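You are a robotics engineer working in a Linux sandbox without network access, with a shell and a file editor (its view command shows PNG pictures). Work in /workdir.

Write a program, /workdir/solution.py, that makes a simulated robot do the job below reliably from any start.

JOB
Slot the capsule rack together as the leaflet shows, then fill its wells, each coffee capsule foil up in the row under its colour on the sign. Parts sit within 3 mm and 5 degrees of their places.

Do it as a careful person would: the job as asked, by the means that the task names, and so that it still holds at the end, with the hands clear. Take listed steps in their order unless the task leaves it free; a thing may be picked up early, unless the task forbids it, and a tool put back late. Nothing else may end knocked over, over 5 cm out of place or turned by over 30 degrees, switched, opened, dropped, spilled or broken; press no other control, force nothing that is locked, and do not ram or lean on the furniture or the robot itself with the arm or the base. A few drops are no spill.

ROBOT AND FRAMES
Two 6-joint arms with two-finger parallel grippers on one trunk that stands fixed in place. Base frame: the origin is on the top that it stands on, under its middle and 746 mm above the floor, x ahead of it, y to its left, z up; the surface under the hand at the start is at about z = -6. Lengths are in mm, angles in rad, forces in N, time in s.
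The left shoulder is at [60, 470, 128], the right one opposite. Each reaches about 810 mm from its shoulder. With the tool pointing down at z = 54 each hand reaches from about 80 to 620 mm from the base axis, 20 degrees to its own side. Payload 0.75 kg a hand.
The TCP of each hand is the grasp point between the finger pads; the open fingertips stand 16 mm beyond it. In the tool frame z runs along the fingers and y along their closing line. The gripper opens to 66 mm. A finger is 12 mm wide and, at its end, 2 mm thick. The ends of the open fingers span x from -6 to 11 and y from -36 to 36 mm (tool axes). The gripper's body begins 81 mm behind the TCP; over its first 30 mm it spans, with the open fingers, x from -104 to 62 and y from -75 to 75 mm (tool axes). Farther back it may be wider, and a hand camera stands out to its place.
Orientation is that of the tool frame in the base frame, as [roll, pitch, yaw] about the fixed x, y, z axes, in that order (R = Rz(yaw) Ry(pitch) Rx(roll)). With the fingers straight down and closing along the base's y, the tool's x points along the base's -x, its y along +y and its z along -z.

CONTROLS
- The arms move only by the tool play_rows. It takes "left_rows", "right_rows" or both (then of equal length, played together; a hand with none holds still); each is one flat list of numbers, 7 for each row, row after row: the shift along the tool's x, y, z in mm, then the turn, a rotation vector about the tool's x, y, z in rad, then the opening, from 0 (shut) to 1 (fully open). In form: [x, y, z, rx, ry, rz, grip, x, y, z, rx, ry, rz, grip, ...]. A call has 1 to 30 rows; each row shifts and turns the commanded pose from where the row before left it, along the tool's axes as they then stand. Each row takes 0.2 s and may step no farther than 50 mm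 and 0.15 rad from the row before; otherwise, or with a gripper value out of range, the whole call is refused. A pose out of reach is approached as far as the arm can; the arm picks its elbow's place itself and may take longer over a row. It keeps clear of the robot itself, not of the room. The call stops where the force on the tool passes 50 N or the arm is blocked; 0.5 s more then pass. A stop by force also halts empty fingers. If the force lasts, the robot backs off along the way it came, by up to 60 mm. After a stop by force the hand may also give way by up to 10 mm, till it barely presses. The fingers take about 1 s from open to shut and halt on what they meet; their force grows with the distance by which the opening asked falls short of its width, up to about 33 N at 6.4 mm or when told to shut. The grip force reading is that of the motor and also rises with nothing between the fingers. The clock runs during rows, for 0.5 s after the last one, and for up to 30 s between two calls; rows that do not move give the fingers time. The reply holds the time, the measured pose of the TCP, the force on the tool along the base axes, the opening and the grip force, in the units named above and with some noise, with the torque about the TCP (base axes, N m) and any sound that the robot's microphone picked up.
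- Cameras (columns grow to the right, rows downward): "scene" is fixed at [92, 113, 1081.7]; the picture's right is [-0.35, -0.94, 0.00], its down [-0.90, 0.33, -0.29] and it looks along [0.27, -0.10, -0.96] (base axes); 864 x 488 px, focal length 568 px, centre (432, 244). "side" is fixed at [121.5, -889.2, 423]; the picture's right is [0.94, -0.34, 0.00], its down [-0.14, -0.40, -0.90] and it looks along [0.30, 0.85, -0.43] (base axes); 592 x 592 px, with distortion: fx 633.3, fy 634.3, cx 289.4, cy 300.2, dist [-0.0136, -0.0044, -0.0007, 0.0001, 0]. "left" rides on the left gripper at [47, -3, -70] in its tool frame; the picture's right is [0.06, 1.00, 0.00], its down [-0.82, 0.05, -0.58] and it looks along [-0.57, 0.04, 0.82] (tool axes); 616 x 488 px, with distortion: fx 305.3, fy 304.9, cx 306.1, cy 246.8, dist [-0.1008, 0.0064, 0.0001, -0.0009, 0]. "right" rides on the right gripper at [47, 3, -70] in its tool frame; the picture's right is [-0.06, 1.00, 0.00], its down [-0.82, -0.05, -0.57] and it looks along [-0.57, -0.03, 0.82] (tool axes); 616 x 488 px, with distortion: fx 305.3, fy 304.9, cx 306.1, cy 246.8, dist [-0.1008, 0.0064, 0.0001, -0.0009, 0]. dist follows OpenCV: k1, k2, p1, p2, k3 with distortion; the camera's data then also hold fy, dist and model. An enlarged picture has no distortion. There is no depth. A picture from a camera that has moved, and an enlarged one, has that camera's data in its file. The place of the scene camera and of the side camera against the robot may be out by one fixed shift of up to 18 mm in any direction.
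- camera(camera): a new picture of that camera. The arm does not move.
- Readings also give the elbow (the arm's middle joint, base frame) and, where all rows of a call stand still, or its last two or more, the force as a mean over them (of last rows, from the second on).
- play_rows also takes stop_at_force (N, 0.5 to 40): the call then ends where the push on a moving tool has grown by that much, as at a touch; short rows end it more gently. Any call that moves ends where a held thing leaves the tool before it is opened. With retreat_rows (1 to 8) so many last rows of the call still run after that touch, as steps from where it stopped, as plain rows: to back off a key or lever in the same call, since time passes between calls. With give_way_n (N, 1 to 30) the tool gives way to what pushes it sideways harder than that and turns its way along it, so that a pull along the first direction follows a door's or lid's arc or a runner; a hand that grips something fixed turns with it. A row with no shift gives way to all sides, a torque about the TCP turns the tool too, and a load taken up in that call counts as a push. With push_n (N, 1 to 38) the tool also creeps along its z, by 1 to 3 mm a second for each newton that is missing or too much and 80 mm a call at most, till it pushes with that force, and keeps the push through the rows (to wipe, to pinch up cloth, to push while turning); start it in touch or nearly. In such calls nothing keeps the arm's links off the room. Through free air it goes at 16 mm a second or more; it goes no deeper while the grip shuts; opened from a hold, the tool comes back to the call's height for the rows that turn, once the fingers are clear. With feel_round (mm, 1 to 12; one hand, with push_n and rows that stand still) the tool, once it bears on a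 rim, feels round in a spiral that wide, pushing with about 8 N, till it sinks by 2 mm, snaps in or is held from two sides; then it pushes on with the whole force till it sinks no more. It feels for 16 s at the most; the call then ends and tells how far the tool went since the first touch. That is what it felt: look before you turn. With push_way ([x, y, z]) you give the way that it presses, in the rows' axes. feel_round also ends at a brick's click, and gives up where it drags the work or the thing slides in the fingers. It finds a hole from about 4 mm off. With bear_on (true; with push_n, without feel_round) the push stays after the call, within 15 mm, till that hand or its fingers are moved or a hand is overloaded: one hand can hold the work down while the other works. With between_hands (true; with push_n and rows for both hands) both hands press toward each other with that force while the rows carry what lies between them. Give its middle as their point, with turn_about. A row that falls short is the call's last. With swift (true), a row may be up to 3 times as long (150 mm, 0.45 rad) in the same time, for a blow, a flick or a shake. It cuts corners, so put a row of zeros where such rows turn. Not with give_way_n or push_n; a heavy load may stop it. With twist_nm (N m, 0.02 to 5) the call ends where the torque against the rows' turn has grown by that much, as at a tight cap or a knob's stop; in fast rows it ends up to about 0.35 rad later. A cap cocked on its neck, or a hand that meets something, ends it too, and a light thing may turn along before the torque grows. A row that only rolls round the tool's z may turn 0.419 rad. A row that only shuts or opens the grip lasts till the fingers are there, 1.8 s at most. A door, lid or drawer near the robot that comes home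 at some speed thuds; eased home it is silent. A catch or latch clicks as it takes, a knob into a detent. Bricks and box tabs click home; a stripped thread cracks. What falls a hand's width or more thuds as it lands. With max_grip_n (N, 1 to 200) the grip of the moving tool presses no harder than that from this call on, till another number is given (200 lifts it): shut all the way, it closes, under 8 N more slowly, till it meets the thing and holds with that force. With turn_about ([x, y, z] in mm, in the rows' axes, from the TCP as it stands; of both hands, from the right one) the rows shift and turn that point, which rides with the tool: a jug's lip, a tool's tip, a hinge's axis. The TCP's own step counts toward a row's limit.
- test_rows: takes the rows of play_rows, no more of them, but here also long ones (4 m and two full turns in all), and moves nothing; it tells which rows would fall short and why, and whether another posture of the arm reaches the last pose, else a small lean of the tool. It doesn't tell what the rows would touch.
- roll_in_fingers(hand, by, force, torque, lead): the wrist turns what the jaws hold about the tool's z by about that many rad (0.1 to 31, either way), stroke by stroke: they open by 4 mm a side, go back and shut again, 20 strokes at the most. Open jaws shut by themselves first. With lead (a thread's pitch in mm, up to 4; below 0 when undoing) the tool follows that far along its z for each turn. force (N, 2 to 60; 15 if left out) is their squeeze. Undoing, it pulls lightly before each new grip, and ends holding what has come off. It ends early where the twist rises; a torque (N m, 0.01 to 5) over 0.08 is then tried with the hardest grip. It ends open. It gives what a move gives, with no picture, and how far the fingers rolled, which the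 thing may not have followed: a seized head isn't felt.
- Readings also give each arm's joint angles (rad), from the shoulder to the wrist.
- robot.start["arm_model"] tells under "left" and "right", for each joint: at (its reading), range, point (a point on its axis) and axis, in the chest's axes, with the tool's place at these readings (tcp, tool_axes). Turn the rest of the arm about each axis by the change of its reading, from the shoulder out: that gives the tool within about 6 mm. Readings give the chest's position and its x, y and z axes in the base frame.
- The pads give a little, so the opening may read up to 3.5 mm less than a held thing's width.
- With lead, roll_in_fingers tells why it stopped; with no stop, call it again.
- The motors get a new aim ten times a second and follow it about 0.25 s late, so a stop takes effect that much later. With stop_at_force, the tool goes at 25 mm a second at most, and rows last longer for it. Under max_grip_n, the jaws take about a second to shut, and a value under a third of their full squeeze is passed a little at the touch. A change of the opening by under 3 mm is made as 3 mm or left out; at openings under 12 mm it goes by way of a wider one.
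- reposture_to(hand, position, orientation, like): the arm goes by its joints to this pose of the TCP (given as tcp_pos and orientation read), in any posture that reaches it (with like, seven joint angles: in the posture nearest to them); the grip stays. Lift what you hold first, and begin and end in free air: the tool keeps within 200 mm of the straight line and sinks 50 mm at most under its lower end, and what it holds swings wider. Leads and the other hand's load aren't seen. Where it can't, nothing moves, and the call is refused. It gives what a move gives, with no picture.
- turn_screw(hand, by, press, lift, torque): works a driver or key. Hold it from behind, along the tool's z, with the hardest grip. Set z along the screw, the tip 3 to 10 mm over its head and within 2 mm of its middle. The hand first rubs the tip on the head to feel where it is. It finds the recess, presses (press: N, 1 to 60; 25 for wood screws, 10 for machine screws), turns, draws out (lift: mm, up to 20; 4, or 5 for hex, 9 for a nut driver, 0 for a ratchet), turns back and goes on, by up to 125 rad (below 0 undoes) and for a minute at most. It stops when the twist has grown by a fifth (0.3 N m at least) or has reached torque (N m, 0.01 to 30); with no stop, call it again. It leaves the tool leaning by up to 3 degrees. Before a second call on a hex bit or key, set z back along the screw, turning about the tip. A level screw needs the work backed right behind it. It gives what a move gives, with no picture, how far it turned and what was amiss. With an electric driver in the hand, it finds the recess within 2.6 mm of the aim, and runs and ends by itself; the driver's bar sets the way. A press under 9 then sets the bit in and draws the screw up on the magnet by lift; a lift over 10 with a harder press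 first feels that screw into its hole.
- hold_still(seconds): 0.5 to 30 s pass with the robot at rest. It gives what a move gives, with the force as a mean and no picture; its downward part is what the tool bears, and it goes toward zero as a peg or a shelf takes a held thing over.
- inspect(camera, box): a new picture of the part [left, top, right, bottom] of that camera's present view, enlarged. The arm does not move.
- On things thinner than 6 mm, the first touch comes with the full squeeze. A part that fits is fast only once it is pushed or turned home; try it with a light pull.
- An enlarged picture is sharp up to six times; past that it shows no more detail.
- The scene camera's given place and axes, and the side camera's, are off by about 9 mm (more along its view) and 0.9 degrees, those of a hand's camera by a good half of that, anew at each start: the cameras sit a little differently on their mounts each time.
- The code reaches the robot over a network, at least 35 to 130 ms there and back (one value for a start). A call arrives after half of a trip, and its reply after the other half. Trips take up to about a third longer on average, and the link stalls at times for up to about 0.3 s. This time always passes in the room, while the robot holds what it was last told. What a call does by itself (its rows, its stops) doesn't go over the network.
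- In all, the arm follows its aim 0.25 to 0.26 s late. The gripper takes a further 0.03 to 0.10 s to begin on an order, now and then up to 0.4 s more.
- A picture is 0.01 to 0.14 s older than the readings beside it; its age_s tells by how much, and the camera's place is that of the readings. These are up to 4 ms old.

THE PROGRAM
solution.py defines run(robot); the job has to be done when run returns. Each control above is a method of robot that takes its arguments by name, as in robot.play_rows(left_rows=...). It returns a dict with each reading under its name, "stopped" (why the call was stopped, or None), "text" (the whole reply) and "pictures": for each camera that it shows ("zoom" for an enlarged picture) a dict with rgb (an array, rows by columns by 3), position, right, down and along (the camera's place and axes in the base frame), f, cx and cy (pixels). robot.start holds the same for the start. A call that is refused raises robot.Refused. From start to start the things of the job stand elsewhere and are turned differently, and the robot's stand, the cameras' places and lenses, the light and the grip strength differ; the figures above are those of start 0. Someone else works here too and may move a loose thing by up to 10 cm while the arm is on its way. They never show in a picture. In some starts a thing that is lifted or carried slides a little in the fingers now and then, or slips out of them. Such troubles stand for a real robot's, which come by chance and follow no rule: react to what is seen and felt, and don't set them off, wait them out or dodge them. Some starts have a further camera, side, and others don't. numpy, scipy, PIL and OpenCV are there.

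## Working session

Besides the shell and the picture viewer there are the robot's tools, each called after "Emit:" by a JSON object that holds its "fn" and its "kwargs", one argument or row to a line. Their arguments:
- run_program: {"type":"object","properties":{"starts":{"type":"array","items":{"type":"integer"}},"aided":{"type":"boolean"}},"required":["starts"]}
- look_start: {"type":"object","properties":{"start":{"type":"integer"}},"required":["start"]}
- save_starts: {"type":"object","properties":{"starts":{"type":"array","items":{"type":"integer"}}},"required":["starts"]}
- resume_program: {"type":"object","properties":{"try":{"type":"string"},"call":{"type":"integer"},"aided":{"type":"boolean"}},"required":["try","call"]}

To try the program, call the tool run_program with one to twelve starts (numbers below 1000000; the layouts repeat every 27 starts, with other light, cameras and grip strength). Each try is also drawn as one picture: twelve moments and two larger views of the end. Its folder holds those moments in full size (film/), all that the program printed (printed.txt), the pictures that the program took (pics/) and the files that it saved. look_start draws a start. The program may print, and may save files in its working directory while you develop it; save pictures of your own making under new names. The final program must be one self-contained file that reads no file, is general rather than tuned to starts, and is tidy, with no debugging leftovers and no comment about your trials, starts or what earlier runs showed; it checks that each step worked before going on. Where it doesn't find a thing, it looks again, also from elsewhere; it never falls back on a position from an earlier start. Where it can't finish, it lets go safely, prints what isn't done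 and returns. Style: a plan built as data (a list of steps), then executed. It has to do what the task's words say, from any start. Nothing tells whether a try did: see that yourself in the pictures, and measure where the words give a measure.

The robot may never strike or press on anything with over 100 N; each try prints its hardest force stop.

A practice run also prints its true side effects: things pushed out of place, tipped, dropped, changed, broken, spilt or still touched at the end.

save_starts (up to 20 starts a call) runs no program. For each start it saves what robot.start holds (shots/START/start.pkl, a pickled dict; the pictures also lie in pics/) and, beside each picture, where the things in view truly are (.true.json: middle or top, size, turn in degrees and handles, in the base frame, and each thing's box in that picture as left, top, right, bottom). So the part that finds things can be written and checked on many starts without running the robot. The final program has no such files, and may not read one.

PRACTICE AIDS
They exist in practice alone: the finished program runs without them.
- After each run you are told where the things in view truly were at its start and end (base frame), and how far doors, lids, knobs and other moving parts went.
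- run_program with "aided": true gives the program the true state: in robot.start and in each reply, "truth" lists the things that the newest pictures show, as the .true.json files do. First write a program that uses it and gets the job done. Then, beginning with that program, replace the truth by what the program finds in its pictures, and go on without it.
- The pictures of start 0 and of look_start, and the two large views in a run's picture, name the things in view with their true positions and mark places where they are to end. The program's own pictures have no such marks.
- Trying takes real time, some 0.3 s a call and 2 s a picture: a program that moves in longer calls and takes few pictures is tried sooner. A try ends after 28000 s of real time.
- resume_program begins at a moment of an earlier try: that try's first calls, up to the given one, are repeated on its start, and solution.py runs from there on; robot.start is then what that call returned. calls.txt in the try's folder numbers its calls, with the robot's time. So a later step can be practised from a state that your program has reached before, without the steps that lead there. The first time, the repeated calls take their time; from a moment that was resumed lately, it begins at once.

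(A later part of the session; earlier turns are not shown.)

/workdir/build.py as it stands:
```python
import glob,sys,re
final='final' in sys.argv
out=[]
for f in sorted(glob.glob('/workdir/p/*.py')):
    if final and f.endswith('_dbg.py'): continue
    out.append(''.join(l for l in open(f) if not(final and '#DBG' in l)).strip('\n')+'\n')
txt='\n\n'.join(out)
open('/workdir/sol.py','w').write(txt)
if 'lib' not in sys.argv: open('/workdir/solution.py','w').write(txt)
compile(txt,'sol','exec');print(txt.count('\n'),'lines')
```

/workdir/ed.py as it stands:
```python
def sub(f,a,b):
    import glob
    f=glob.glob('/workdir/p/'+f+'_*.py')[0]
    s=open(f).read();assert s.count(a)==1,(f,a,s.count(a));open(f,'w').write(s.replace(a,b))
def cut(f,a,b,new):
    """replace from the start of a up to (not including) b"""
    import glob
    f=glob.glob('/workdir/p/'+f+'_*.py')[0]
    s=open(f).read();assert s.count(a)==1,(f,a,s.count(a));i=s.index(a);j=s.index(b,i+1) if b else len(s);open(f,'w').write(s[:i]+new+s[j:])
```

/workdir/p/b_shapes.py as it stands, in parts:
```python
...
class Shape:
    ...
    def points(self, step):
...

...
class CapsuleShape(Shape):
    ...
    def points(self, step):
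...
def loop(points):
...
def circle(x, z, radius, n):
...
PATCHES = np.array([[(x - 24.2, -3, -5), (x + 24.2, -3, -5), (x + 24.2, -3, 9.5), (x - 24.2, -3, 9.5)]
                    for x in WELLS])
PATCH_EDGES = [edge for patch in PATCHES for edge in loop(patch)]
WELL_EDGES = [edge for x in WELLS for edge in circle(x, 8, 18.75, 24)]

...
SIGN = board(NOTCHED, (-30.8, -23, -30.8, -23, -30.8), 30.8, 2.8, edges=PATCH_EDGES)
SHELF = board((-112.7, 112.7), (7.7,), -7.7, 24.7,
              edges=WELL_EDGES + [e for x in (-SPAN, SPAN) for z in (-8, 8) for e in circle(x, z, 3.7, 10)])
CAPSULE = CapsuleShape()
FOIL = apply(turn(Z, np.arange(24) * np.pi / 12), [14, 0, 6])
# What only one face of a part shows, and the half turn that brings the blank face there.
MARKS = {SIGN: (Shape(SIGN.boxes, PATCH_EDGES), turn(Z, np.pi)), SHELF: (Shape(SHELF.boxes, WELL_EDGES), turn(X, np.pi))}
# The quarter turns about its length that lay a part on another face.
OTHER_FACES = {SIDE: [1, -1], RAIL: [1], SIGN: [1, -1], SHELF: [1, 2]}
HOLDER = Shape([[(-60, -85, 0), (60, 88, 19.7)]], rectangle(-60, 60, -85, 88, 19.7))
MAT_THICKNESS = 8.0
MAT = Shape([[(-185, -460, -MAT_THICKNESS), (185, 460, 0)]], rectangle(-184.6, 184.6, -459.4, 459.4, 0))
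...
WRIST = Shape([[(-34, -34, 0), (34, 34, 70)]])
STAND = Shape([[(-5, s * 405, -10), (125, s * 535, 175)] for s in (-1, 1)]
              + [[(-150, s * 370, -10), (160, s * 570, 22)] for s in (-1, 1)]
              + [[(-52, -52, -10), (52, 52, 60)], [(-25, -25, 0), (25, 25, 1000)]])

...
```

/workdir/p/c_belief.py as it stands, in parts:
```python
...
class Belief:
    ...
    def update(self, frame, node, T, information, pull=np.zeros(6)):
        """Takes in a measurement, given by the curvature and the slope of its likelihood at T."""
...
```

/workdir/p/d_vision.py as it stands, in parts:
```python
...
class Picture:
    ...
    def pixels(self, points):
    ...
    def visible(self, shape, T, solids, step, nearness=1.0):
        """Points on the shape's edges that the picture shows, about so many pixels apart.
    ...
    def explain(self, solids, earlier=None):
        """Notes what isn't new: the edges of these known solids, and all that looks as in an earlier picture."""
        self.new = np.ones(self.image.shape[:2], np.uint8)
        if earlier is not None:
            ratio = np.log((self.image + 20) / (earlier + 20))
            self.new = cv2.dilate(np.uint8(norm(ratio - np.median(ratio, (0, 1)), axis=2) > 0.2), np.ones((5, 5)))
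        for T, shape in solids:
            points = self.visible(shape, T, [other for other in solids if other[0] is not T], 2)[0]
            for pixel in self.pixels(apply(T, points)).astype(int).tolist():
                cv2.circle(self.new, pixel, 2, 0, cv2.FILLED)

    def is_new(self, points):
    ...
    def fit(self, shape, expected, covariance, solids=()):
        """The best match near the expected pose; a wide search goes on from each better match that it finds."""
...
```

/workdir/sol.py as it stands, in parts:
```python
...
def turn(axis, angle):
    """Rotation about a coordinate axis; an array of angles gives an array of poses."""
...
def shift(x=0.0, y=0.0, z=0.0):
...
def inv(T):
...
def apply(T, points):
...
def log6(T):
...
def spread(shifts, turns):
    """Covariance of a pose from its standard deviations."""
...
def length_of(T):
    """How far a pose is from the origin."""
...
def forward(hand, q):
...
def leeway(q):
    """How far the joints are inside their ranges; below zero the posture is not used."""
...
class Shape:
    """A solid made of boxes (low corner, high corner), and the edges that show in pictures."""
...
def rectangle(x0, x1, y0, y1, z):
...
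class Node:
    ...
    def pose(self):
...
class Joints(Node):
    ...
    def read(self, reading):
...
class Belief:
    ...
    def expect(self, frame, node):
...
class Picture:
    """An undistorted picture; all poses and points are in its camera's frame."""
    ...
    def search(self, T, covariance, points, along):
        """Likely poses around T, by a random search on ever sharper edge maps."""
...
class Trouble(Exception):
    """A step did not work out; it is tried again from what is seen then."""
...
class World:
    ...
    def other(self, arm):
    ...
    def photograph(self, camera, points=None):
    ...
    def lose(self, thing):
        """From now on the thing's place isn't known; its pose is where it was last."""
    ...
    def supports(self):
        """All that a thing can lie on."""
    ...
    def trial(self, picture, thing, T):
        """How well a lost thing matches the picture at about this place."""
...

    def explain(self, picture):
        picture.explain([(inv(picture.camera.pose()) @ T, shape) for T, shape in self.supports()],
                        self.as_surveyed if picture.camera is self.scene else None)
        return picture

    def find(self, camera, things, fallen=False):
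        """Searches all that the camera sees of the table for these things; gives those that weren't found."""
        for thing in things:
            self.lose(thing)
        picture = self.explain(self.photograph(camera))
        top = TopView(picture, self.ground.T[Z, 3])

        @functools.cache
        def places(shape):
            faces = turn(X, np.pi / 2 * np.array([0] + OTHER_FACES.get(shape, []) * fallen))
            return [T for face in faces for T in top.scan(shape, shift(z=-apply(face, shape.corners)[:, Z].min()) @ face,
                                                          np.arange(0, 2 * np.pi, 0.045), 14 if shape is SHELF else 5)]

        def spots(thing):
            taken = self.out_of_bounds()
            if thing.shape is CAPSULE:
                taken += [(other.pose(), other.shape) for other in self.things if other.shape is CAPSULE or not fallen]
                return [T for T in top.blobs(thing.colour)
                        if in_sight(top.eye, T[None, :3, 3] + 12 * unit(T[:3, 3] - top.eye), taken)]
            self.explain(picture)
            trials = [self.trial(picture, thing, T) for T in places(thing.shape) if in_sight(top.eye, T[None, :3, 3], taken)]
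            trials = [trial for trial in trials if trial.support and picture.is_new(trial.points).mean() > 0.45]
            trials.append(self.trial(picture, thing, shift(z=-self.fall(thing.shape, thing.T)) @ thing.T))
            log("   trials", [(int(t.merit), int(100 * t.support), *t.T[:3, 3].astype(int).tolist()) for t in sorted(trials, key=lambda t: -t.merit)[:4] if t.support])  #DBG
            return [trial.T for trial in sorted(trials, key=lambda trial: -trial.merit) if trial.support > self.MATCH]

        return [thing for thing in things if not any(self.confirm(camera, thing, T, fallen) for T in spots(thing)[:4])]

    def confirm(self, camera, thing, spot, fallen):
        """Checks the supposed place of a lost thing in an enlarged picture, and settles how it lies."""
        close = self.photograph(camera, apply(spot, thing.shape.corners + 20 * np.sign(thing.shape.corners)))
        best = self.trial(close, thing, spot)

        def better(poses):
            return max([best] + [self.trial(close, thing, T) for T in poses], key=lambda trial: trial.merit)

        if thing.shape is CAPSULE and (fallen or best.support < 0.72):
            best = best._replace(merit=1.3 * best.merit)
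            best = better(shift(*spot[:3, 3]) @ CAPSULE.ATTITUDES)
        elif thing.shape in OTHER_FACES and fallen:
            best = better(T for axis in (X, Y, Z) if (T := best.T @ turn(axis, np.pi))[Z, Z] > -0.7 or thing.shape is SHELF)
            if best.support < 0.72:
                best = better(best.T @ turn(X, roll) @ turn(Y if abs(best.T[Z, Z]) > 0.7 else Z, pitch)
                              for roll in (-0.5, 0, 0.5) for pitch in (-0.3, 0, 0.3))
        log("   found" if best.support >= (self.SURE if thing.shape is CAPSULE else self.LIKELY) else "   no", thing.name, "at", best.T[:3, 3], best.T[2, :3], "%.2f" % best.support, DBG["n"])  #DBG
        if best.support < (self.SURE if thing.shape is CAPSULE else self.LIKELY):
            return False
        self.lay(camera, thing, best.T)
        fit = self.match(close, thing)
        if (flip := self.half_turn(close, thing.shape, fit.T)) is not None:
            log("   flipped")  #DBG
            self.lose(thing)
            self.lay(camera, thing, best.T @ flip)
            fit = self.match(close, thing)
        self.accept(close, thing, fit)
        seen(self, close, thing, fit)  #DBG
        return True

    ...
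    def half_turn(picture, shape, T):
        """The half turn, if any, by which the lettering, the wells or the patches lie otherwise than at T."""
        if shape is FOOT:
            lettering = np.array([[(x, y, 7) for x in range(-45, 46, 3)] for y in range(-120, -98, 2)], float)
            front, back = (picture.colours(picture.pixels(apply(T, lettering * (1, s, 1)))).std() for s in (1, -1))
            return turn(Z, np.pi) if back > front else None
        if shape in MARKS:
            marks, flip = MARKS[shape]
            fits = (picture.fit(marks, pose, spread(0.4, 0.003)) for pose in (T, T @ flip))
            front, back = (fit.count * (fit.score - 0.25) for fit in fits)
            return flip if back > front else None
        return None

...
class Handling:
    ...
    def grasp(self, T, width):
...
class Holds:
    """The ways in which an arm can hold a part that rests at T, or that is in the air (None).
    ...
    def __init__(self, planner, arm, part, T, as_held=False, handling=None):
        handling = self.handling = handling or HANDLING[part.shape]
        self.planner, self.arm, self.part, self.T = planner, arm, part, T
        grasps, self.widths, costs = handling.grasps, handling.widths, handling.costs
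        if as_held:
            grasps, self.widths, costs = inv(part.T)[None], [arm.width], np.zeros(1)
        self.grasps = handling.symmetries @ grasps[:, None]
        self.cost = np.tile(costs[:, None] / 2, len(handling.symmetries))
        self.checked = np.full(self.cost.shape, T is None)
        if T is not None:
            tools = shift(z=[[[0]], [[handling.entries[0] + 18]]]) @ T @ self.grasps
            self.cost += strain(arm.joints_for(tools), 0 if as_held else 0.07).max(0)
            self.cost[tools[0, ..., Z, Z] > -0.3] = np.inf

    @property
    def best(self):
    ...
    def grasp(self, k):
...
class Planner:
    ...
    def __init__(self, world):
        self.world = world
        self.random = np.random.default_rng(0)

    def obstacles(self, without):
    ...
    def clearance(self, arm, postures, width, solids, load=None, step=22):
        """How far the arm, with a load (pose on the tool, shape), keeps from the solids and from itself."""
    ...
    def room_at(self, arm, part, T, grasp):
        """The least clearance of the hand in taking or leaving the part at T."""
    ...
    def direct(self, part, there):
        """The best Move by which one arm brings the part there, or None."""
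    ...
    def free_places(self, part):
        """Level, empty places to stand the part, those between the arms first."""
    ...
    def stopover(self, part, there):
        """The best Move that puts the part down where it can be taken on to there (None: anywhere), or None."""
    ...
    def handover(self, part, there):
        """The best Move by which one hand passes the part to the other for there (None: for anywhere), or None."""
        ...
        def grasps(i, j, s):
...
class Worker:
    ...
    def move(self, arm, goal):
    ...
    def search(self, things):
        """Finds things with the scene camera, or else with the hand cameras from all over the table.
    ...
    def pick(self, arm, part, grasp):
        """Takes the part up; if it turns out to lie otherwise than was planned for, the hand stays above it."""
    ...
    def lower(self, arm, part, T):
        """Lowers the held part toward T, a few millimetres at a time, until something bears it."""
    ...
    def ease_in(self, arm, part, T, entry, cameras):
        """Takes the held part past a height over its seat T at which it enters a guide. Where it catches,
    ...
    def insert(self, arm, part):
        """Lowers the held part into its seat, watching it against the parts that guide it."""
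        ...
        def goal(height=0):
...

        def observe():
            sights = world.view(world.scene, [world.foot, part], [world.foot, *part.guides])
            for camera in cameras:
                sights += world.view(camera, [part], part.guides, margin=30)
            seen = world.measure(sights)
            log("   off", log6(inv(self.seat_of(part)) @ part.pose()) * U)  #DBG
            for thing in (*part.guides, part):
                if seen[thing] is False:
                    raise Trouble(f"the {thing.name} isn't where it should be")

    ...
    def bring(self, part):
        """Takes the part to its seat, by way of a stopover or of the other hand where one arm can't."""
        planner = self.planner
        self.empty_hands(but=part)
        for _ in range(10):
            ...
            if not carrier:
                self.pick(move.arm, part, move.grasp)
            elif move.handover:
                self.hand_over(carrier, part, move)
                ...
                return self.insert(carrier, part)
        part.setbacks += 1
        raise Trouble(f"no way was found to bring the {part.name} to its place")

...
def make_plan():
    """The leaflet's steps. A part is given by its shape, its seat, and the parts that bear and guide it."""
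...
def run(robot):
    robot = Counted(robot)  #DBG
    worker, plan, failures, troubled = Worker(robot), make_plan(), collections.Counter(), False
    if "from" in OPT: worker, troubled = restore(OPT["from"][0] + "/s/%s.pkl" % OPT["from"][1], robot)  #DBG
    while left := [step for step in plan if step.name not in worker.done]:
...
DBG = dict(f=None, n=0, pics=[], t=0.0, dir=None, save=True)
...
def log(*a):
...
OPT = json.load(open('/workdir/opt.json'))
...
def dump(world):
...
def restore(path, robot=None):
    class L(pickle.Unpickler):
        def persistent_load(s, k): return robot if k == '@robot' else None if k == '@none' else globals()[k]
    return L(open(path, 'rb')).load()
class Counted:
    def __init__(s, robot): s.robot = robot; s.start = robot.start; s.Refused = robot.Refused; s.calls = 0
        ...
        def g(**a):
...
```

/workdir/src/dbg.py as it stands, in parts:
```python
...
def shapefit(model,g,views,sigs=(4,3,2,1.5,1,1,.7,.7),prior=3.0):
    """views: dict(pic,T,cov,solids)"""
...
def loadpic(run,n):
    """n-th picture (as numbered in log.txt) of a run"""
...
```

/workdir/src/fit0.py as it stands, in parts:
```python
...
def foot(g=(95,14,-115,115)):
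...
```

```bash
cd /workdir && ./lg 023_start235 995 1047 | cut -c1-120; ./lg 023_start235 1330 1450 | grep -v "steer" | head -20| cut -c1-120;  python - <<'E'
import sys,re;sys.path.insert(0,'src')
from dbg import *
import sol; sol.DBG['save']=False
wk,(arm,goal)=restore('runs/023_start235/s/noway.pkl');w=wk.world;pl=wk.planner
print(arm.q,goal,leeway(goal),arm.width,arm.opening,forward(arm.hand,goal)[:3,3])
S=pl.obstacles([arm]);names={id(v):k for k,v in vars(sol).items() if isinstance(v,Shape)}
for T,s in S:
    c=pl.clearance(arm,np.array([arm.q,goal]),max(arm.width,arm.opening),[(T,s)])
    if c.min()<40:print(names.get(id(s)),T[:3,3],c)
E
./lg 023_start239 487 560 | grep -v steer | head -12 | cut -c1-130;  ./lg 023_start235 815 840 all | cut -c1-130
```

```text
 995.5 off [-0. 0.5 0.5 -2.6 1.9 -3.2]
 995.5 ===== 16_0 c 1 of the second shelf cpu 70 calls 768
 995.5 PICK left purple c 3 [-5.7 3.3 18.2 -273.9 -1022.3 -474.4] at [ 430.7 -165.2 13.3]
1005.5 TROUBLE there is no clear way for the left arm
1005.5 ===== 16_1r c 1 of the second shelf cpu 73 calls 770
1015.4 found purple c 3 at [431.1 -165.4 13.3] [0. 0. 1.] 0.98 372
1015.4 present {'foot': [95], 'holder': [65], 'purple c 1': [99], 'purple c 2': [99], 'purple c 3': [99], 'orange c 1': 
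1015.4 found purple c 3 at [431.1 -165.4 13.4] [0. 0. 1.] 0.98 377
1034.8 found purple c 3 at [431.2 -165.5 13.4] [-0. -0. 1.] 0.86 378
1046.8 ===== 16_1 c 1 of the second shelf cpu 96 calls 784
1046.8 PICK left purple c 3 [-5.7 3.3 18.2 -273.9 -1022.3 -474.4] at [ 431.1 -165.4 13.4]
1046.8 TROUBLE there is no clear way for the left arm
1046.8 ===== 17_0r c 2 of the second shelf cpu 98 calls 784
1046.8 found purple c 3 at [431.1 -165.4 13.4] [0. 0. 1.] 0.98 381
1046.8 present {'foot': [95], 'holder': [65], 'purple c 1': [99], 'purple c 2': [99], 'purple c 3': [99], 'orange c 1': 
1046.8 found purple c 3 at [431.1 -165.4 13.4] [0. 0. 1.] 0.98 386
1330.4 ===== 16_3 c 1 of the second shelf cpu 157 calls 947
1330.4 PICK left purple c 3 [-5.7 3.3 18.2 -273.9 -1022.3 -474.4] at [ 431.2 -165.3 13.4]
1330.4 TROUBLE there is no clear way for the left arm
1330.4 ===== 16_4r c 1 of the second shelf cpu 160 calls 947
1330.4 found purple c 3 at [431.3 -165.3 13.4] [0. 0. 1.] 0.98 455
1330.4 present {'foot': [94], 'holder': [65], 'purple c 1': [99], 'purple c 2': [99], 'purple c 3': [99], 'orange c 1': 
1330.4 found purple c 3 at [431.3 -165.3 13.4] [0. 0. 1.] 0.98 460
1352.3 found purple c 3 at [431.2 -165.6 13.4] [-0. 0. 1.] 0.88 461
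1362.1 ===== 16_4 c 1 of the second shelf cpu 179 calls 960
1362.1 PICK left purple c 3 [-5.7 3.3 18.2 -273.9 -1022.3 -474.4] at [ 431.2 -165.4 13.4]
1362.1 tight route 0.45
1374.4 present {'teal c 2': [97, 91]}
1379.9 grip 0 -> 42.0 8.9 None
1387.5 in hand [1.4 0.2 -0.6 -4. -0.1 -5.6] 42.0
1387.5 INSERT left purple c 3
1404.6 in hand [1.7 0.3 -0.8 16. 2.5 6.7] 42.0
1404.6 off [1.6 1.6 68.1 26.2 -6.6 25.7]
1408.8 off [-0.7 0.6 19.1 7.4 11.7 -6.7]
1411.0 dip [0.4 -0.2 3.8 -4.5 -5.8 -11.3]
1412.0 in hand [1.3 0.4 -1.3 33.4 35.2 9.4] 42.0
[ 0.9  -0.7   1.8   0.    1.61  0.  ] [-1.2   0.98  0.89  1.07  0.63 -1.34] 0.20951371365344595 52.1 54 [ 410.69 -153.44   57.28]
SIGN [452.14 -24.76 164.91] [45.   21.06]
SIDE [348.73  71.01  85.98] [45.    9.87]
SHELF [448.92  10.1  119.11] [45.   26.94]
CAPSULE [ 431.19 -165.26   13.41] [45.   18.46]
CAPSULE [389.14   4.93 130.59] [45.   37.98]
MAT [397.64  26.71   1.4 ] [45.   37.93]
 487.8 MOVED ['shelf 1'] 6.9 ['shelf 1 0.46/185 8']
 487.8 off [0.4 0.6 0.1 -2.9 -0.8 -0.2]
 487.8 ===== 11_0 bottom shelf cpu 31 calls 378
 487.8 TROUBLE no way was found to bring the shelf 2 to its place
 487.8 ===== 11_1r bottom shelf cpu 34 calls 378
 508.1 trials [(171, 78, 220, -264, 11), (68, 64, 461, 394, 24), (29, 53, 517, 399, 41), (28, 53, 504, 392, 24)]
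 508.1 found shelf 2 at [221.1 -264.1 11.8] [0. 0. 1.] 0.74 193
 508.1 present {'foot': [91], 'holder': [67], 'shelf 2': [73], 'purple c 1': [97], 'purple c 2': [97], 'purple c 3': [], 'purple c
 508.1 trials [(170, 78, 220, -264, 11), (60, 62, 461, 394, 24), (43, 64, 462, 394, 24), (38, 64, 502, 351, 24)]
 508.1 found shelf 2 at [221.3 -263.8 11.9] [-0. 0. -1.] 0.81 198
 508.1 flipped
 519.1 found shelf 2 at [220.8 -262.3 11.5] [-0. 0.1 -1.] 0.85 199
 822.6 #306 right purple c 4 0.80/112 [0.8 -0.6 -0.2 -25.2 2.3 7.4] 1
 822.6 #307 left purple c 4 0.60/128 [-0.5 0.1 -0.3 15.3 4.4 21.9] 1
 822.6 in hand [-2.1 0.2 -0.7 12.8 -24.4 -1.4] 42.0
 822.6 #308 scene foot 0.83/204 [-0. -0. 0.2 -0. -0.2 0.8] 0
 822.6 #308 scene shelf 1 0.89/157 [0.1 0. -0. -0.1 0.5 -0.1] 0
 822.6 #309 right shelf 1 0.69/136 [-0.1 0.4 0.2 2.2 1.1 -0.1] 1
 822.6 #309 right purple c 4 0.89/78 [-0.2 -0.2 -0.4 -16.9 3.3 -14.5] 0
 822.6 #310 left shelf 1 0.89/185 [0. 0.4 0.1 -1.4 0.5 0.] 0
 822.6 #310 left purple c 4 0.67/79 [0.2 -0.5 0.5 4.4 -18.6 5.8] 0
 822.6 off [-0.9 0.8 86.2 -12.8 -2.1 6.5]
 827.7 #311 scene foot 0.83/207 [-0. -0.1 0.2 -0. -0.2 0.8] 0
 827.7 #311 scene shelf 1 0.87/158 [-0. 0. -0.1 0.1 0.2 -0.6] 0
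 827.7 #312 right shelf 1 0.64/81 [-0.1 -0.1 0.1 0.2 -0.2 -0.2] 0
 827.7 #312 right purple c 4 0.86/34 [-0.3 -2.6 -4.5 -1.1 41.7 -2.3] 1
 827.7 #313 left shelf 1 0.82/348 [-0. -0. 0.3 1.6 -0.2 0.4] 1
 827.7 #313 left purple c 4 0.76/83 [-0.4 0.3 -0.1 20.7 -32.2 -8.1] 1
 827.7 off [0. 0.4 18.9 0.5 1.2 -2.1]
 831.7 steer 4 [-0.4 0.1 0.2 14.7 10.5 5.1]
 832.6 dip [-0.3 0.3 6. -18.2 -9.7 -3.7]
 833.5 #314 right purple c 4 0.86/32 [-0.6 -3.1 -5.6 -2.3 -58.5 -9.8] 3
 833.5 #315 left purple c 4 0.60/99 [-1.7 2.7 -1.4 36.9 -2. -8.6] 2
 833.5 in hand [-1.9 -0.3 -0.3 -6.9 -29.8 -10.5] 42.0
 833.5 rub 1 [-0.2 -0.4 3.9 2. -9.2 -13.2] proud -4.9
 835.0 MOVED ['shelf 1'] 9.7 ['shelf 1 0.88/161 43']
 835.0 #316 scene foot 0.81/215 [-0. -0.1 0.2 0.1 -0.2 0.4] 1
 835.0 #316 scene shelf 1 0.89/159 [-3. 0.2 0.1 2. -10.9 1.1] 2
 835.0 #317 right shelf 1 0.65/60 [-0.2 0.1 0. -4.6 13.9 -0.5] 1
 835.0 #317 right purple c 4 0.85/27 [-0.3 -3.8 -5.3 -22.3 -55.8 5.8] 4
 835.0 #318 left shelf 1 0.78/335 [-0.2 0.3 -0. 3.9 -3.6 -0.4] 1
 835.0 #318 left purple c 4 0.72/59 [-1.2 1.7 -1.1 6.3 -9.5 0.4] 1
 835.0 off [-0.7 -0. 0.4 -5. -2.1 2.7]
 835.0 grip 52 -> 51.8 0.0 None
 839.5 MOVED ['shelf 1'] 36.8 ['shelf 1 0.88/191 116', 'shelf 1 0.18/97 0', 'shelf 1 0.83/393 48']
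 839.5 #319 scene foot 0.80/209 [-0. -0.1 0.2 -0. -0.2 0.1] 0
 839.5 #319 scene shelf 1 0.93/188 [-0. 0.5 -0.4 1.1 2.8 1.7] 1
 839.5 #319 scene purple c 4 0.99/38 [-1.9 -1.8 -65.7 77.6 120.7 12.1] 5
 839.5 #320 right shelf 1 0.69/100 [-0. 0.1 -0.1 0.5 0.6 0.2] 0
 839.5 #320 right purple c 4 0.99/40 [1.5 -7.1 -9.9 -66.8 -104.6 8.6] 7
 839.5 #321 left shelf 1 0.85/391 [3.3 -0.8 0.3 1.7 -1.7 0.2] 2
 839.5 #321 left purple c 4 0.79/64 [-2.7 5.1 -3.3 -11. -40.2 4.2] 4
 839.5 off [-0.4 0.3 0.8 7. 24. 10.]
 839.5 ===== 14_0 c 2 of the top shelf cpu 61 calls 661
 839.5 PICK right orange c 2 [-0.6 -0.4 20.8 91.4 -341. 518.2] at [ 565.9 -150. 13.3]
```

```bash
cd /workdir && cat > offs <<'E'
#!/usr/bin/env python
import re,glob,sys,numpy as np
R=[]
for f in sorted(sum((glob.glob(f'/workdir/runs/{r}/log.txt') for r in sys.argv[1:]),[])):
    for b in open(f).read().split('=====')[1:]:
        o=re.findall(r' off \[(.*?)\]',b)
        if o and re.search(r'INSERT \w+ \w+ capsule',b) and re.search(r'INSERT[\s\S]*grip 5',b):
            v=np.array(o[-1].split(),float);R.append((np.hypot(*v[:2]),v[2],np.hypot(*v[3:5])))
            if R[-1][2]>70 or abs(v[2])>2.5 or R[-1][0]>2.8:print(f.split('/')[3],b.split()[0],v)
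print(len(R),'xy z tilt at 50/90/100%',np.percentile(abs(np.array(R)),[50,90,100],axis=0).T.round(1).tolist())
E
chmod +x offs; ./offs '023*'; ./lg 023_start239 519 640 | grep  "PICK\|PUT\|HAND\|flip\|INS" | cut -c1-130; cat > t62.py <<'E'
import sys,re;sys.path.insert(0,'src')
from dbg import *
import sol; sol.DBG['save']=False
for tag in ('11_0','11_1'):
    wk=restore(f'runs/023_start239/s/{tag}.pkl')[0];w=wk.world;pl=wk.planner
    part=w.parts[5];st=make_plan()[11];seat=w.foot.pose()@st.arguments[1]
    print(tag,log6(part.pose())*U,len(pl.free_places(part)))
    for a in w.arms:
        for nm,T in (('start',part.pose()),('seat',seat)):
            H=Holds(pl,a,part,T);c0=np.isfinite(H.cost).sum()
            rooms=[round(float(pl.room_at(a,part,T,H.handling.grasp(H.grasps[k,s],H.widths[k]))),1) for k,s in zip(*np.nonzero(np.isfinite(H.cost)))]
            print(a.hand,nm,c0,rooms)
    print(pl.direct(part,seat) is not None,pl.stopover(part,seat) is not None,pl.handover(part,seat) is not None)
E
python t62.py
```

```text
023_start239 20_0 [  0.5   0.2  -1.  -37.9 -74.4   1.1]
023_start240 23_0 [  1.    0.5  -1.9  -7.1 -83.4   1.6]
72 xy z tilt at 50/90/100% [[0.6, 1.1, 1.3], [0.5, 0.9, 1.9], [25.7, 50.6, 83.7]]
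 519.1 flipped
 523.7 PICK right shelf 2 [30. -5.4 17.3 137. 137. -1566.4] at [ 221.4 -263.7 11.9]
 537.4 INSERT right shelf 2
 575.6 PICK right purple c 4 [-0. -5.3 19.2 681.4 -681.4 1461.2] at [ 407. -147.1 16.7]
 597.6 INSERT right purple c 4
 622.9 PICK right orange c 3 [-7.7 0. 16.8 -1074.5 0. 2952.1] at [ 542.1 -153.7 16.7]
11_0 [  220.49  -265.65     3.83    19.54   -61.64 -1280.57] 34
left start 0 []
left seat 34 [17.2, 0.0, 23.1, 0.0, 22.5, 0.0, 16.6, 4.2, 10.1, 10.9, 3.5, 17.3, 0.0, 22.7, 0.0, 23.1, 23.6, 23.6, 0.0, 23.1, 0.0, 22.5, 4.2, 16.6, 10.9, 10.1, 17.3, 3.5, 22.7, 0.0, 23.1, 0.0, 21.5, 0.0]
right start 36 [0.0, 0.0, 0.0, 0.0, 0.0, 0.0, 0.0, 0.0, 0.0, 0.0, 0.0, 0.0, 0.0, 0.0, 0.0, 0.0, 0.0, 0.0, 0.0, 0.0, 0.0, 0.0, 0.0, 0.0, 0.0, 0.0, 0.0, 0.0, 0.0, 0.0, 0.0, 0.0, 0.0, 0.0, 0.0, 0.0]
right seat 16 [21.7, 23.1, 22.5, 16.6, 10.1, 3.5, 23.1, 23.6, 23.6, 23.1, 4.2, 10.9, 17.3, 22.7, 23.1, 23.1]
False False False
11_1 [ 221.42 -263.73   11.86   -5.96  -10.99 1850.86] 34
left start 0 []
left seat 34 [19.0, 0.0, 23.0, 0.0, 22.4, 0.0, 16.5, 4.1, 10.0, 10.8, 3.4, 17.2, 0.0, 22.5, 0.0, 22.9, 23.5, 23.5, 0.0, 22.9, 0.0, 22.4, 4.1, 16.5, 10.8, 10.0, 17.2, 3.5, 22.6, 0.0, 23.0, 0.0, 19.2, 0.0]
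right start 36 [7.2, 7.0, 7.2, 7.0, 7.2, 7.0, 7.2, 7.0, 7.1, 7.0, 7.1, 7.1, 7.1, 7.1, 7.1, 7.1, 7.1, 0.6, 7.1, 7.1, 7.1, 7.1, 7.1, 7.1, 7.1, 7.1, 7.1, 7.0, 7.2, 7.0, 7.2, 7.0, 7.2, 7.0, 7.2, 5.7]
right seat 16 [23.5, 23.0, 22.4, 16.5, 10.0, 3.4, 22.9, 23.5, 23.5, 22.9, 4.1, 10.8, 17.2, 22.6, 23.0, 23.5]
True True False
```

```bash
cd /workdir && cat > t63.py <<'E'
import sys,re;sys.path.insert(0,'src')
from dbg import *
import sol; sol.DBG['save']=False
def model(g):
    ys=g[:10].reshape(5,2)
    return Shape([[(-60,-85,0),(60,88,19.7)]],[e for a,b in ys for e in rectangle(-g[10],g[10],a,b,19.7)])
V=[]
for s in (234,235,237,238,239,240):
    run=f'023_start{s}';t=open(f'runs/{run}/log.txt').read();n=int(re.findall(r'#(\d+) scene holder',t)[-1]);w=restore(f'runs/{run}/s/25_0.pkl')[0].world
    T,C=w.belief.expect(w.scene,w.holder);V.append(dict(pic=Picture(None,loadpic(run,n)),T=T,cov=C+spread(.3,.002)))
print(shapefit(model,[-85,-69.5,-62.5,-27.5,-20.5,13.5,26.5,59.5,72.5,88,60],V))
E
python t63.py
```

```text
Traceback (most recent call last):
  File "/workdir/t63.py", line 11, in <module>
    print(shapefit(model,[-85,-69.5,-62.5,-27.5,-20.5,13.5,26.5,59.5,72.5,88,60],V))
          ~~~~~~~~^^^^^^^^^^^^^^^^^^^^^^^^^^^^^^^^^^^^^^^^^^^^^^^^^^^^^^^^^^^^^^^^^
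  File "/workdir/src/dbg.py", line 27, in shapefit
    u,n,J=pic.linearise(f.T,P,A);J=np.einsum('ni,nij->nj',n,J);r,q=pic.nearest_edges(u,n,sig)
                                                               ^^^
ValueError: too many values to unpack (expected 2)
```

```bash
cd /workdir && sed -i 's/r,q=pic.nearest_edges/r,q,_=pic.nearest_edges/' src/dbg.py && python t63.py; cat t21.py | head -30; cat rec
```

```text
(array([-85.09, -69.56, -62.44, -27.59, -20.49,  13.28,  26.58,  59.25,  72.55,  84.97,  59.98]), array([0.14, 0.14, 0.14, 0.14, 0.14, 0.14, 0.14, 0.15, 0.14, 0.15, 0.03]), array([0.98, 0.98, 0.98, 0.92, 0.98, 0.99]))
import sys;sys.path.insert(0,'src')
from dbg import *
DBG['save']=False;DBG['echo']=True
class Rep:
    """replays recorded scene pictures: picks the zoom that best contains the requested box"""
    def __init__(s,run,ns):
        s.start=pickle.load(open('shots/0/start.pkl','rb'));s.P=[loadpic(run,n) for n in ns];s.start['pictures']['scene']=s.P[0]
    def inspect(s,camera,box):
        p0=s.P[0]
        if box[2]-box[0]>800:return {'pictures':{'zoom':p0}}
        c=(np.array(box).reshape(2,2).mean(0)-[p0['cx'],p0['cy']])/p0['f'];z=864/(box[2]-box[0])*p0['f']
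        return {'pictures':{'zoom':min(s.P,key=lambda p:norm(c*p['f']+[p['cx']-432,p['cy']-244])+600*abs(np.log(p['f']/z)))}}
if __name__=='__main__':
    w=World(Rep(sys.argv[1],range(1,int(sys.argv[2]))));t=time.time()
    for a in w.arms:a.joints.read(tucked([.9 if a.hand=="left" else -.9,0,0,0,0,0]))
    print(w.find(w.scene,[w.foot,w.holder]));w.find_mat();print(w.find(w.scene,w.parts[4:]),time.time()-t)
    for c in w.parts[8:]:
        T=c.pose();print(c.name,T[:3,3],'tilt %.0f'%np.degrees(np.arccos(T[2,2])),apply(inv(w.mat.pose()),T[:3,3]))
#!/bin/bash
# rec runglob nlines : recovery-related log lines after the first CHAOS/TROUBLE
for f in /workdir/runs/$1/log.txt; do echo "== $(basename $(dirname $f))"; awk -v t=${3:-0} '/CHAOS|TROUBLE/{on=1} on && $1>=t' $f | grep "CHAOS\|TROUBLE\|found\| no \|PICK\|PUT\|HANDOVER\|INSERT\|AMISS\|=====" | grep -v "on purpose" | sed 's/PICK \([a-z]*\).*/PICK \1/; s/===== \([0-9_r]*\).*calls/= \1/; s/  */ /g; s/\[ /[/g; s/ \]/]/g; s/capsule/c/g' | cut -c1-90 | head -$2; done
```

```bash
cd /workdir && cp -r p p_023 && python - <<'E'
from ed import *
sub('b','''HOLDER = Shape([[(-60, -85, 0), (60, 88, 19.7)]], rectangle(-60, 60, -85, 88, 19.7))
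''','''RIBS = ((-85, -69.5), (-62.5, -27.5), (-20.5, 13.5), (26.5, 59.5), (72.5, 85))
HOLDER = Shape([[(-60, -85, 0), (60, 85, 19.7)]], [edge for a, b in RIBS for edge in rectangle(-60, 60, a, b, 19.7)])
''')
sub('b','''STAND = Shape(''','''# The arms' bases, and the mast that leans back between them.
STAND = Shape(''')
sub('b','''              + [[(-52, -52, -10), (52, 52, 60)], [(-25, -25, 0), (25, 25, 1000)]])''',
'''              + [[(-45 - z / 4, -22, 60 + z), (22 - z / 4, 22, 150 + z)] for z in range(0, 540, 90)]
              + [[(-52, -52, -10), (52, 52, 60)], [(-220, -80, 570), (-90, 80, 720)]])''')
sub('b','''PATCH_EDGES = [edge for patch in PATCHES for edge in loop(patch)]
''','''PATCH_EDGES = [edge for patch in PATCHES for face in (1, -1) for edge in loop(patch * (1, face, 1))]
''')
sub('b','''# What only one face of a part shows, and the half turn that brings the blank face there.
MARKS = {SIGN: (Shape(SIGN.boxes, PATCH_EDGES), turn(Z, np.pi)), SHELF: (Shape(SHELF.boxes, WELL_EDGES), turn(X, np.pi))}
''','''BARE_WELLS = Shape(SHELF.boxes, WELL_EDGES)
''')
sub('f','''by which the lettering, the wells or the patches lie otherwise''','''by which the foot's lettering or a shelf's wells lie otherwise''')
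sub('f','''        if shape in MARKS:
            marks, flip = MARKS[shape]
            fits = (picture.fit(marks, pose, spread(0.4, 0.003)) for pose in (T, T @ flip))
            front, back = (fit.count * (fit.score - 0.25) for fit in fits)
            return flip if back > front else None
''','''        if shape is SHELF:
            fits = (picture.fit(BARE_WELLS, pose, spread(0.4, 0.003)) for pose in (T, T @ turn(X, np.pi)))
            front, back = (fit.count * (fit.score - 0.25) for fit in fits)
            return turn(X, np.pi) if back > front else None
''')
E
python build.py lib; python - <<'E'
import sys,re;sys.path.insert(0,'src')
from dbg import *
ims=[]
for run in ['021_start214','021_start218','021_start219','023_start241','021_start222','023_start236']:
    d=loadpic(run,1);pic=Picture(None,d);C=inv(restore(f'runs/{run}/s/3_0.pkl')[0].world.scene.pose());im=d['rgb'].copy()
    for b in STAND.boxes:
        P=apply(C,np.array(list(itertools.product(*b.T))));cv2.polylines(im,[cv2.convexHull(pic.pixels(P).astype(np.int32))],True,(255,0,0),1)
    ims.append(cv2.resize(im,(480,271),interpolation=cv2.INTER_AREA))
cv2.imwrite('/tmp/a.png',np.vstack([np.hstack(ims[i:i+3]) for i in range(0,len(ims),3)])[...,::-1])
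E
```

```text
2376 lines
```

View /tmp/a.png

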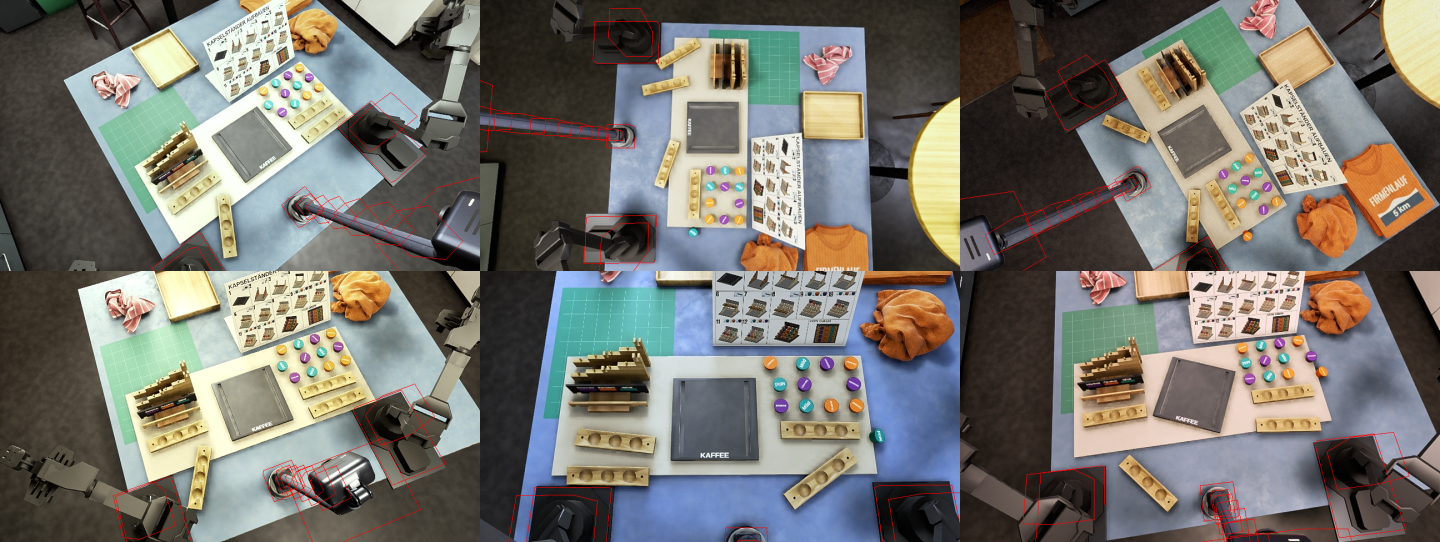

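```bash
cd /workdir && python - <<'E'
from ed import *
sub('b','[(-220, -80, 570), (-90, 80, 720)]','[(-185, -60, 590), (-90, 60, 700)]')
sub('d','''            points = self.visible(shape, T, [other for other in solids if other[0] is not T], 2)[0]
            for pixel in self.pixels(apply(T, points)).astype(int).tolist():
                cv2.circle(self.new, pixel, 2, 0, cv2.FILLED)
''','''            points = apply(T, self.visible(shape, T, [other for other in solids if other[0] is not T], 2)[0])
            for pixel, depth in zip(self.pixels(points).astype(int).tolist(), points[:, Z]):
                cv2.circle(self.new, pixel, max(2, round(1.3 * self.f / depth)), 0, cv2.FILLED)
''')
sub('f','''    def explain(self, picture):
        picture.explain([(inv(picture.camera.pose()) @ T, shape) for T, shape in self.supports()],
                        self.as_surveyed if picture.camera is self.scene else None)
''','''    def explain(self, picture, earlier=None):
        picture.explain([(inv(picture.camera.pose()) @ T, shape) for T, shape in self.supports()], earlier)
''')
sub('f','''        picture = self.explain(self.photograph(camera))
''','''        earlier = self.as_surveyed if camera is self.scene else None
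        picture = self.explain(self.photograph(camera), earlier)
''')
sub('f','''            self.explain(picture)
''','''            self.explain(picture, earlier)
''')
E
python build.py lib; cat > t64.py <<'E'
import sys,re;sys.path.insert(0,'src')
from dbg import *
DBG['save']=False
for f in sorted(glob.glob('runs/019*/log.txt')+glob.glob('runs/02*/log.txt')):
    run=f.split('/')[1];B=open(f).read().split('=====');out=[]
    for b,nx in zip(B[3:],B[4:]):
        for name in set(re.findall(r'found (.*?) at',b)):
            ns=[int(n) for n in re.findall(r'found %s at .* (\d+)\n'%name,b) if re.search(r'#%s scene'%n,b)]
            if not ns:continue
            try:w=restore(f'runs/{run}/s/{nx.split()[0]}.pkl')[0].world
            except Exception as e:continue
            th=next(p for p in w.parts if p.name==name)
            if not th.parent:continue
            T=th.pose();w.lose(th);pic=w.explain(Picture(w.scene,loadpic(run,ns[-1])));t=w.trial(pic,th,T)
            if t.support>.5:
                e=1-pic.is_new(t.points).mean();out.append('%s %d/%d%s'%(name[:2],100*t.support,100*e,'X'*int(t.support<.35+.8*e)))
    if out:print(run,*out,sep='; ')
E
python t64.py
```

```text
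2376 lines
019_start1; si 81/0; si 77/0
019_start2; si 71/0; ra 78/0
019_start3; si 75/1; ra 89/1
019_start5; si 69/0; si 77/0
020_start14; sh 88/18; sh 89/0
020_start15; sh 74/0
020_start18; sh 73/0; or 92/28; or 94/27; or 91/24
020_start23; sh 82/0
020_start7; sh 75/0; pu 88/0; pu 88/0; pu 87/0
020_start8; sh 76/0; te 97/0
021_start213; or 94/0
021_start216; pu 72/27; or 78/0; pu 95/0
021_start218; sh 73/0
022_start224; sh 62/2
022_start226; or 78/0; sh 63/5
022_start230; sh 62/0
022_start232; sh 60/4
023_start235; sh 90/1; sh 90/0; pu 97/0; pu 97/0; pu 98/0; pu 98/0
023_start236; sh 70/89X
023_start237; te 96/0
023_start238; or 94/0
023_start239; sh 67/1
023_start241; sh 64/72X; or 64/0; sh 54/67X; sh 59/73X; sh 63/22
```

```bash
cd /workdir && python - <<'E'
from ed import *
sub('f','''        log("   found" if best.support >= (self.SURE if thing.shape is CAPSULE else self.LIKELY) else "   no", thing.name, "at", best.T[:3, 3], best.T[2, :3], "%.2f" % best.support, DBG["n"])  #DBG
        if best.support < (self.SURE if thing.shape is CAPSULE else self.LIKELY):
            return False
''','''        enough = self.SURE if thing.shape is CAPSULE else self.LIKELY
        if best.support < enough or self.explain(close).is_new(best.points).mean() < 0.5:
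            log("   no", thing.name, "at", best.T[:3, 3], best.T[2, :3], "%.2f" % best.support, DBG["n"])  #DBG
            return False
        log("   found", thing.name, "at", best.T[:3, 3], best.T[2, :3], "%.2f" % best.support, DBG["n"])  #DBG
''')
sub('g','''            self.cost[tools[0, ..., Z, Z] > -0.3] = np.inf
''','''            self.cost[tools[0, ..., Z, Z] > -0.3] = np.inf
            self.cost[planner.failures_near(arm, tools[0]) > 1] = np.inf
''')
sub('g','''        self.world = world
        self.random = np.random.default_rng(0)
''','''        self.world, self.failed_picks = world, []
        self.random = np.random.default_rng(0)

    def failures_near(self, arm, tools):
        """For each pose of the tool, how often this arm has failed to pick a part up from about there."""
        failed = np.reshape([T for other, T in self.failed_picks if other is arm], (-1, 1, 1, 4, 4))
        return (length_of((tools - failed) @ shift(40, 0, -100)) < 45).sum(0)
''')
sub('h','''                self.pick(move.arm, part, move.grasp)
''','''                planner.failed_picks.append((move.arm, part.pose() @ move.grasp.T))
                self.pick(move.arm, part, move.grasp)
                planner.failed_picks.pop()
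''')
sub('h','''        part.setbacks += 1
        raise Trouble(f"no way''','''        planner.failed_picks.clear()
        part.setbacks += 1
        raise Trouble(f"no way''')
E
grep -n "setbacks" p/*.py
```

```text
p/c_belief.py:9:        self.colour, self.seat, self.guides, self.setbacks = None, None, [], 0
p/h_skills.py:466:        part.setbacks += 1
p/h_skills.py:481:            return part.setbacks, (move.cost if move else 99) + length_of(part.pose() - T) / 300
p/h_skills.py:483:        if self.current not in free or self.current.setbacks and not self.world.carrier(self.current):
```

```bash
cd /workdir && python - <<'E'
from ed import *
sub('i','''    robot = Counted(robot)  #DBG
''','''    robot = Counted(robot)  #DBG
    if "cases" in OPT: OPT.update(min(OPT["cases"], key=lambda case: abs(case["t"] - robot.start["time"])))  #DBG
''')
sub('z','''    return L(open(path, 'rb')).load()
''','''    r = L(open(path, 'rb')).load(); vars(r[0].planner).setdefault('failed_picks', [])
    return r
''')
sub('h','''            observe()
            if all(self.ease_in(''','''            observe()
            if DBG["step"] in OPT.get("tilt", []): OPT["tilt"].remove(DBG["step"]); a = DBG["step"] * 2.2; self.lower(arm, part, goal(8) @ shift(5 * np.cos(a), 5 * np.sin(a))); log("CHAOS tilt"); break  #DBG
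            if all(self.ease_in(''')
E
cat > case <<'E'
#!/usr/bin/env python
# case run:step:{json} ... -> opt.json for resume_program
import sys,re,json
C=[]
for a in sys.argv[1:]:
    run,k,o=a.split(':',2);m=re.search(r'(\d+\.\d) ===== %s .* calls (\d+)'%k,open(f'/workdir/runs/{run}/log.txt').read())
    C.append({'t':float(m[1]),'from':[f'/workdir/runs/{run}',k],**json.loads(o)});print(run,'call',m[2],'t',m[1])
json.dump({'cases':C},open('/workdir/opt.json','w'))
E
chmod +x case; python build.py; ./case '023_start234:13_0:{"tilt":[13,14,15,16,17],"steps":18}' '023_start240:13_0:{"drop":[[13],[14],[15],[16]],"high":90,"steps":18}'
```

```text
2390 lines
023_start234 call 431 t 548.7
023_start240 call 469 t 598.2
```

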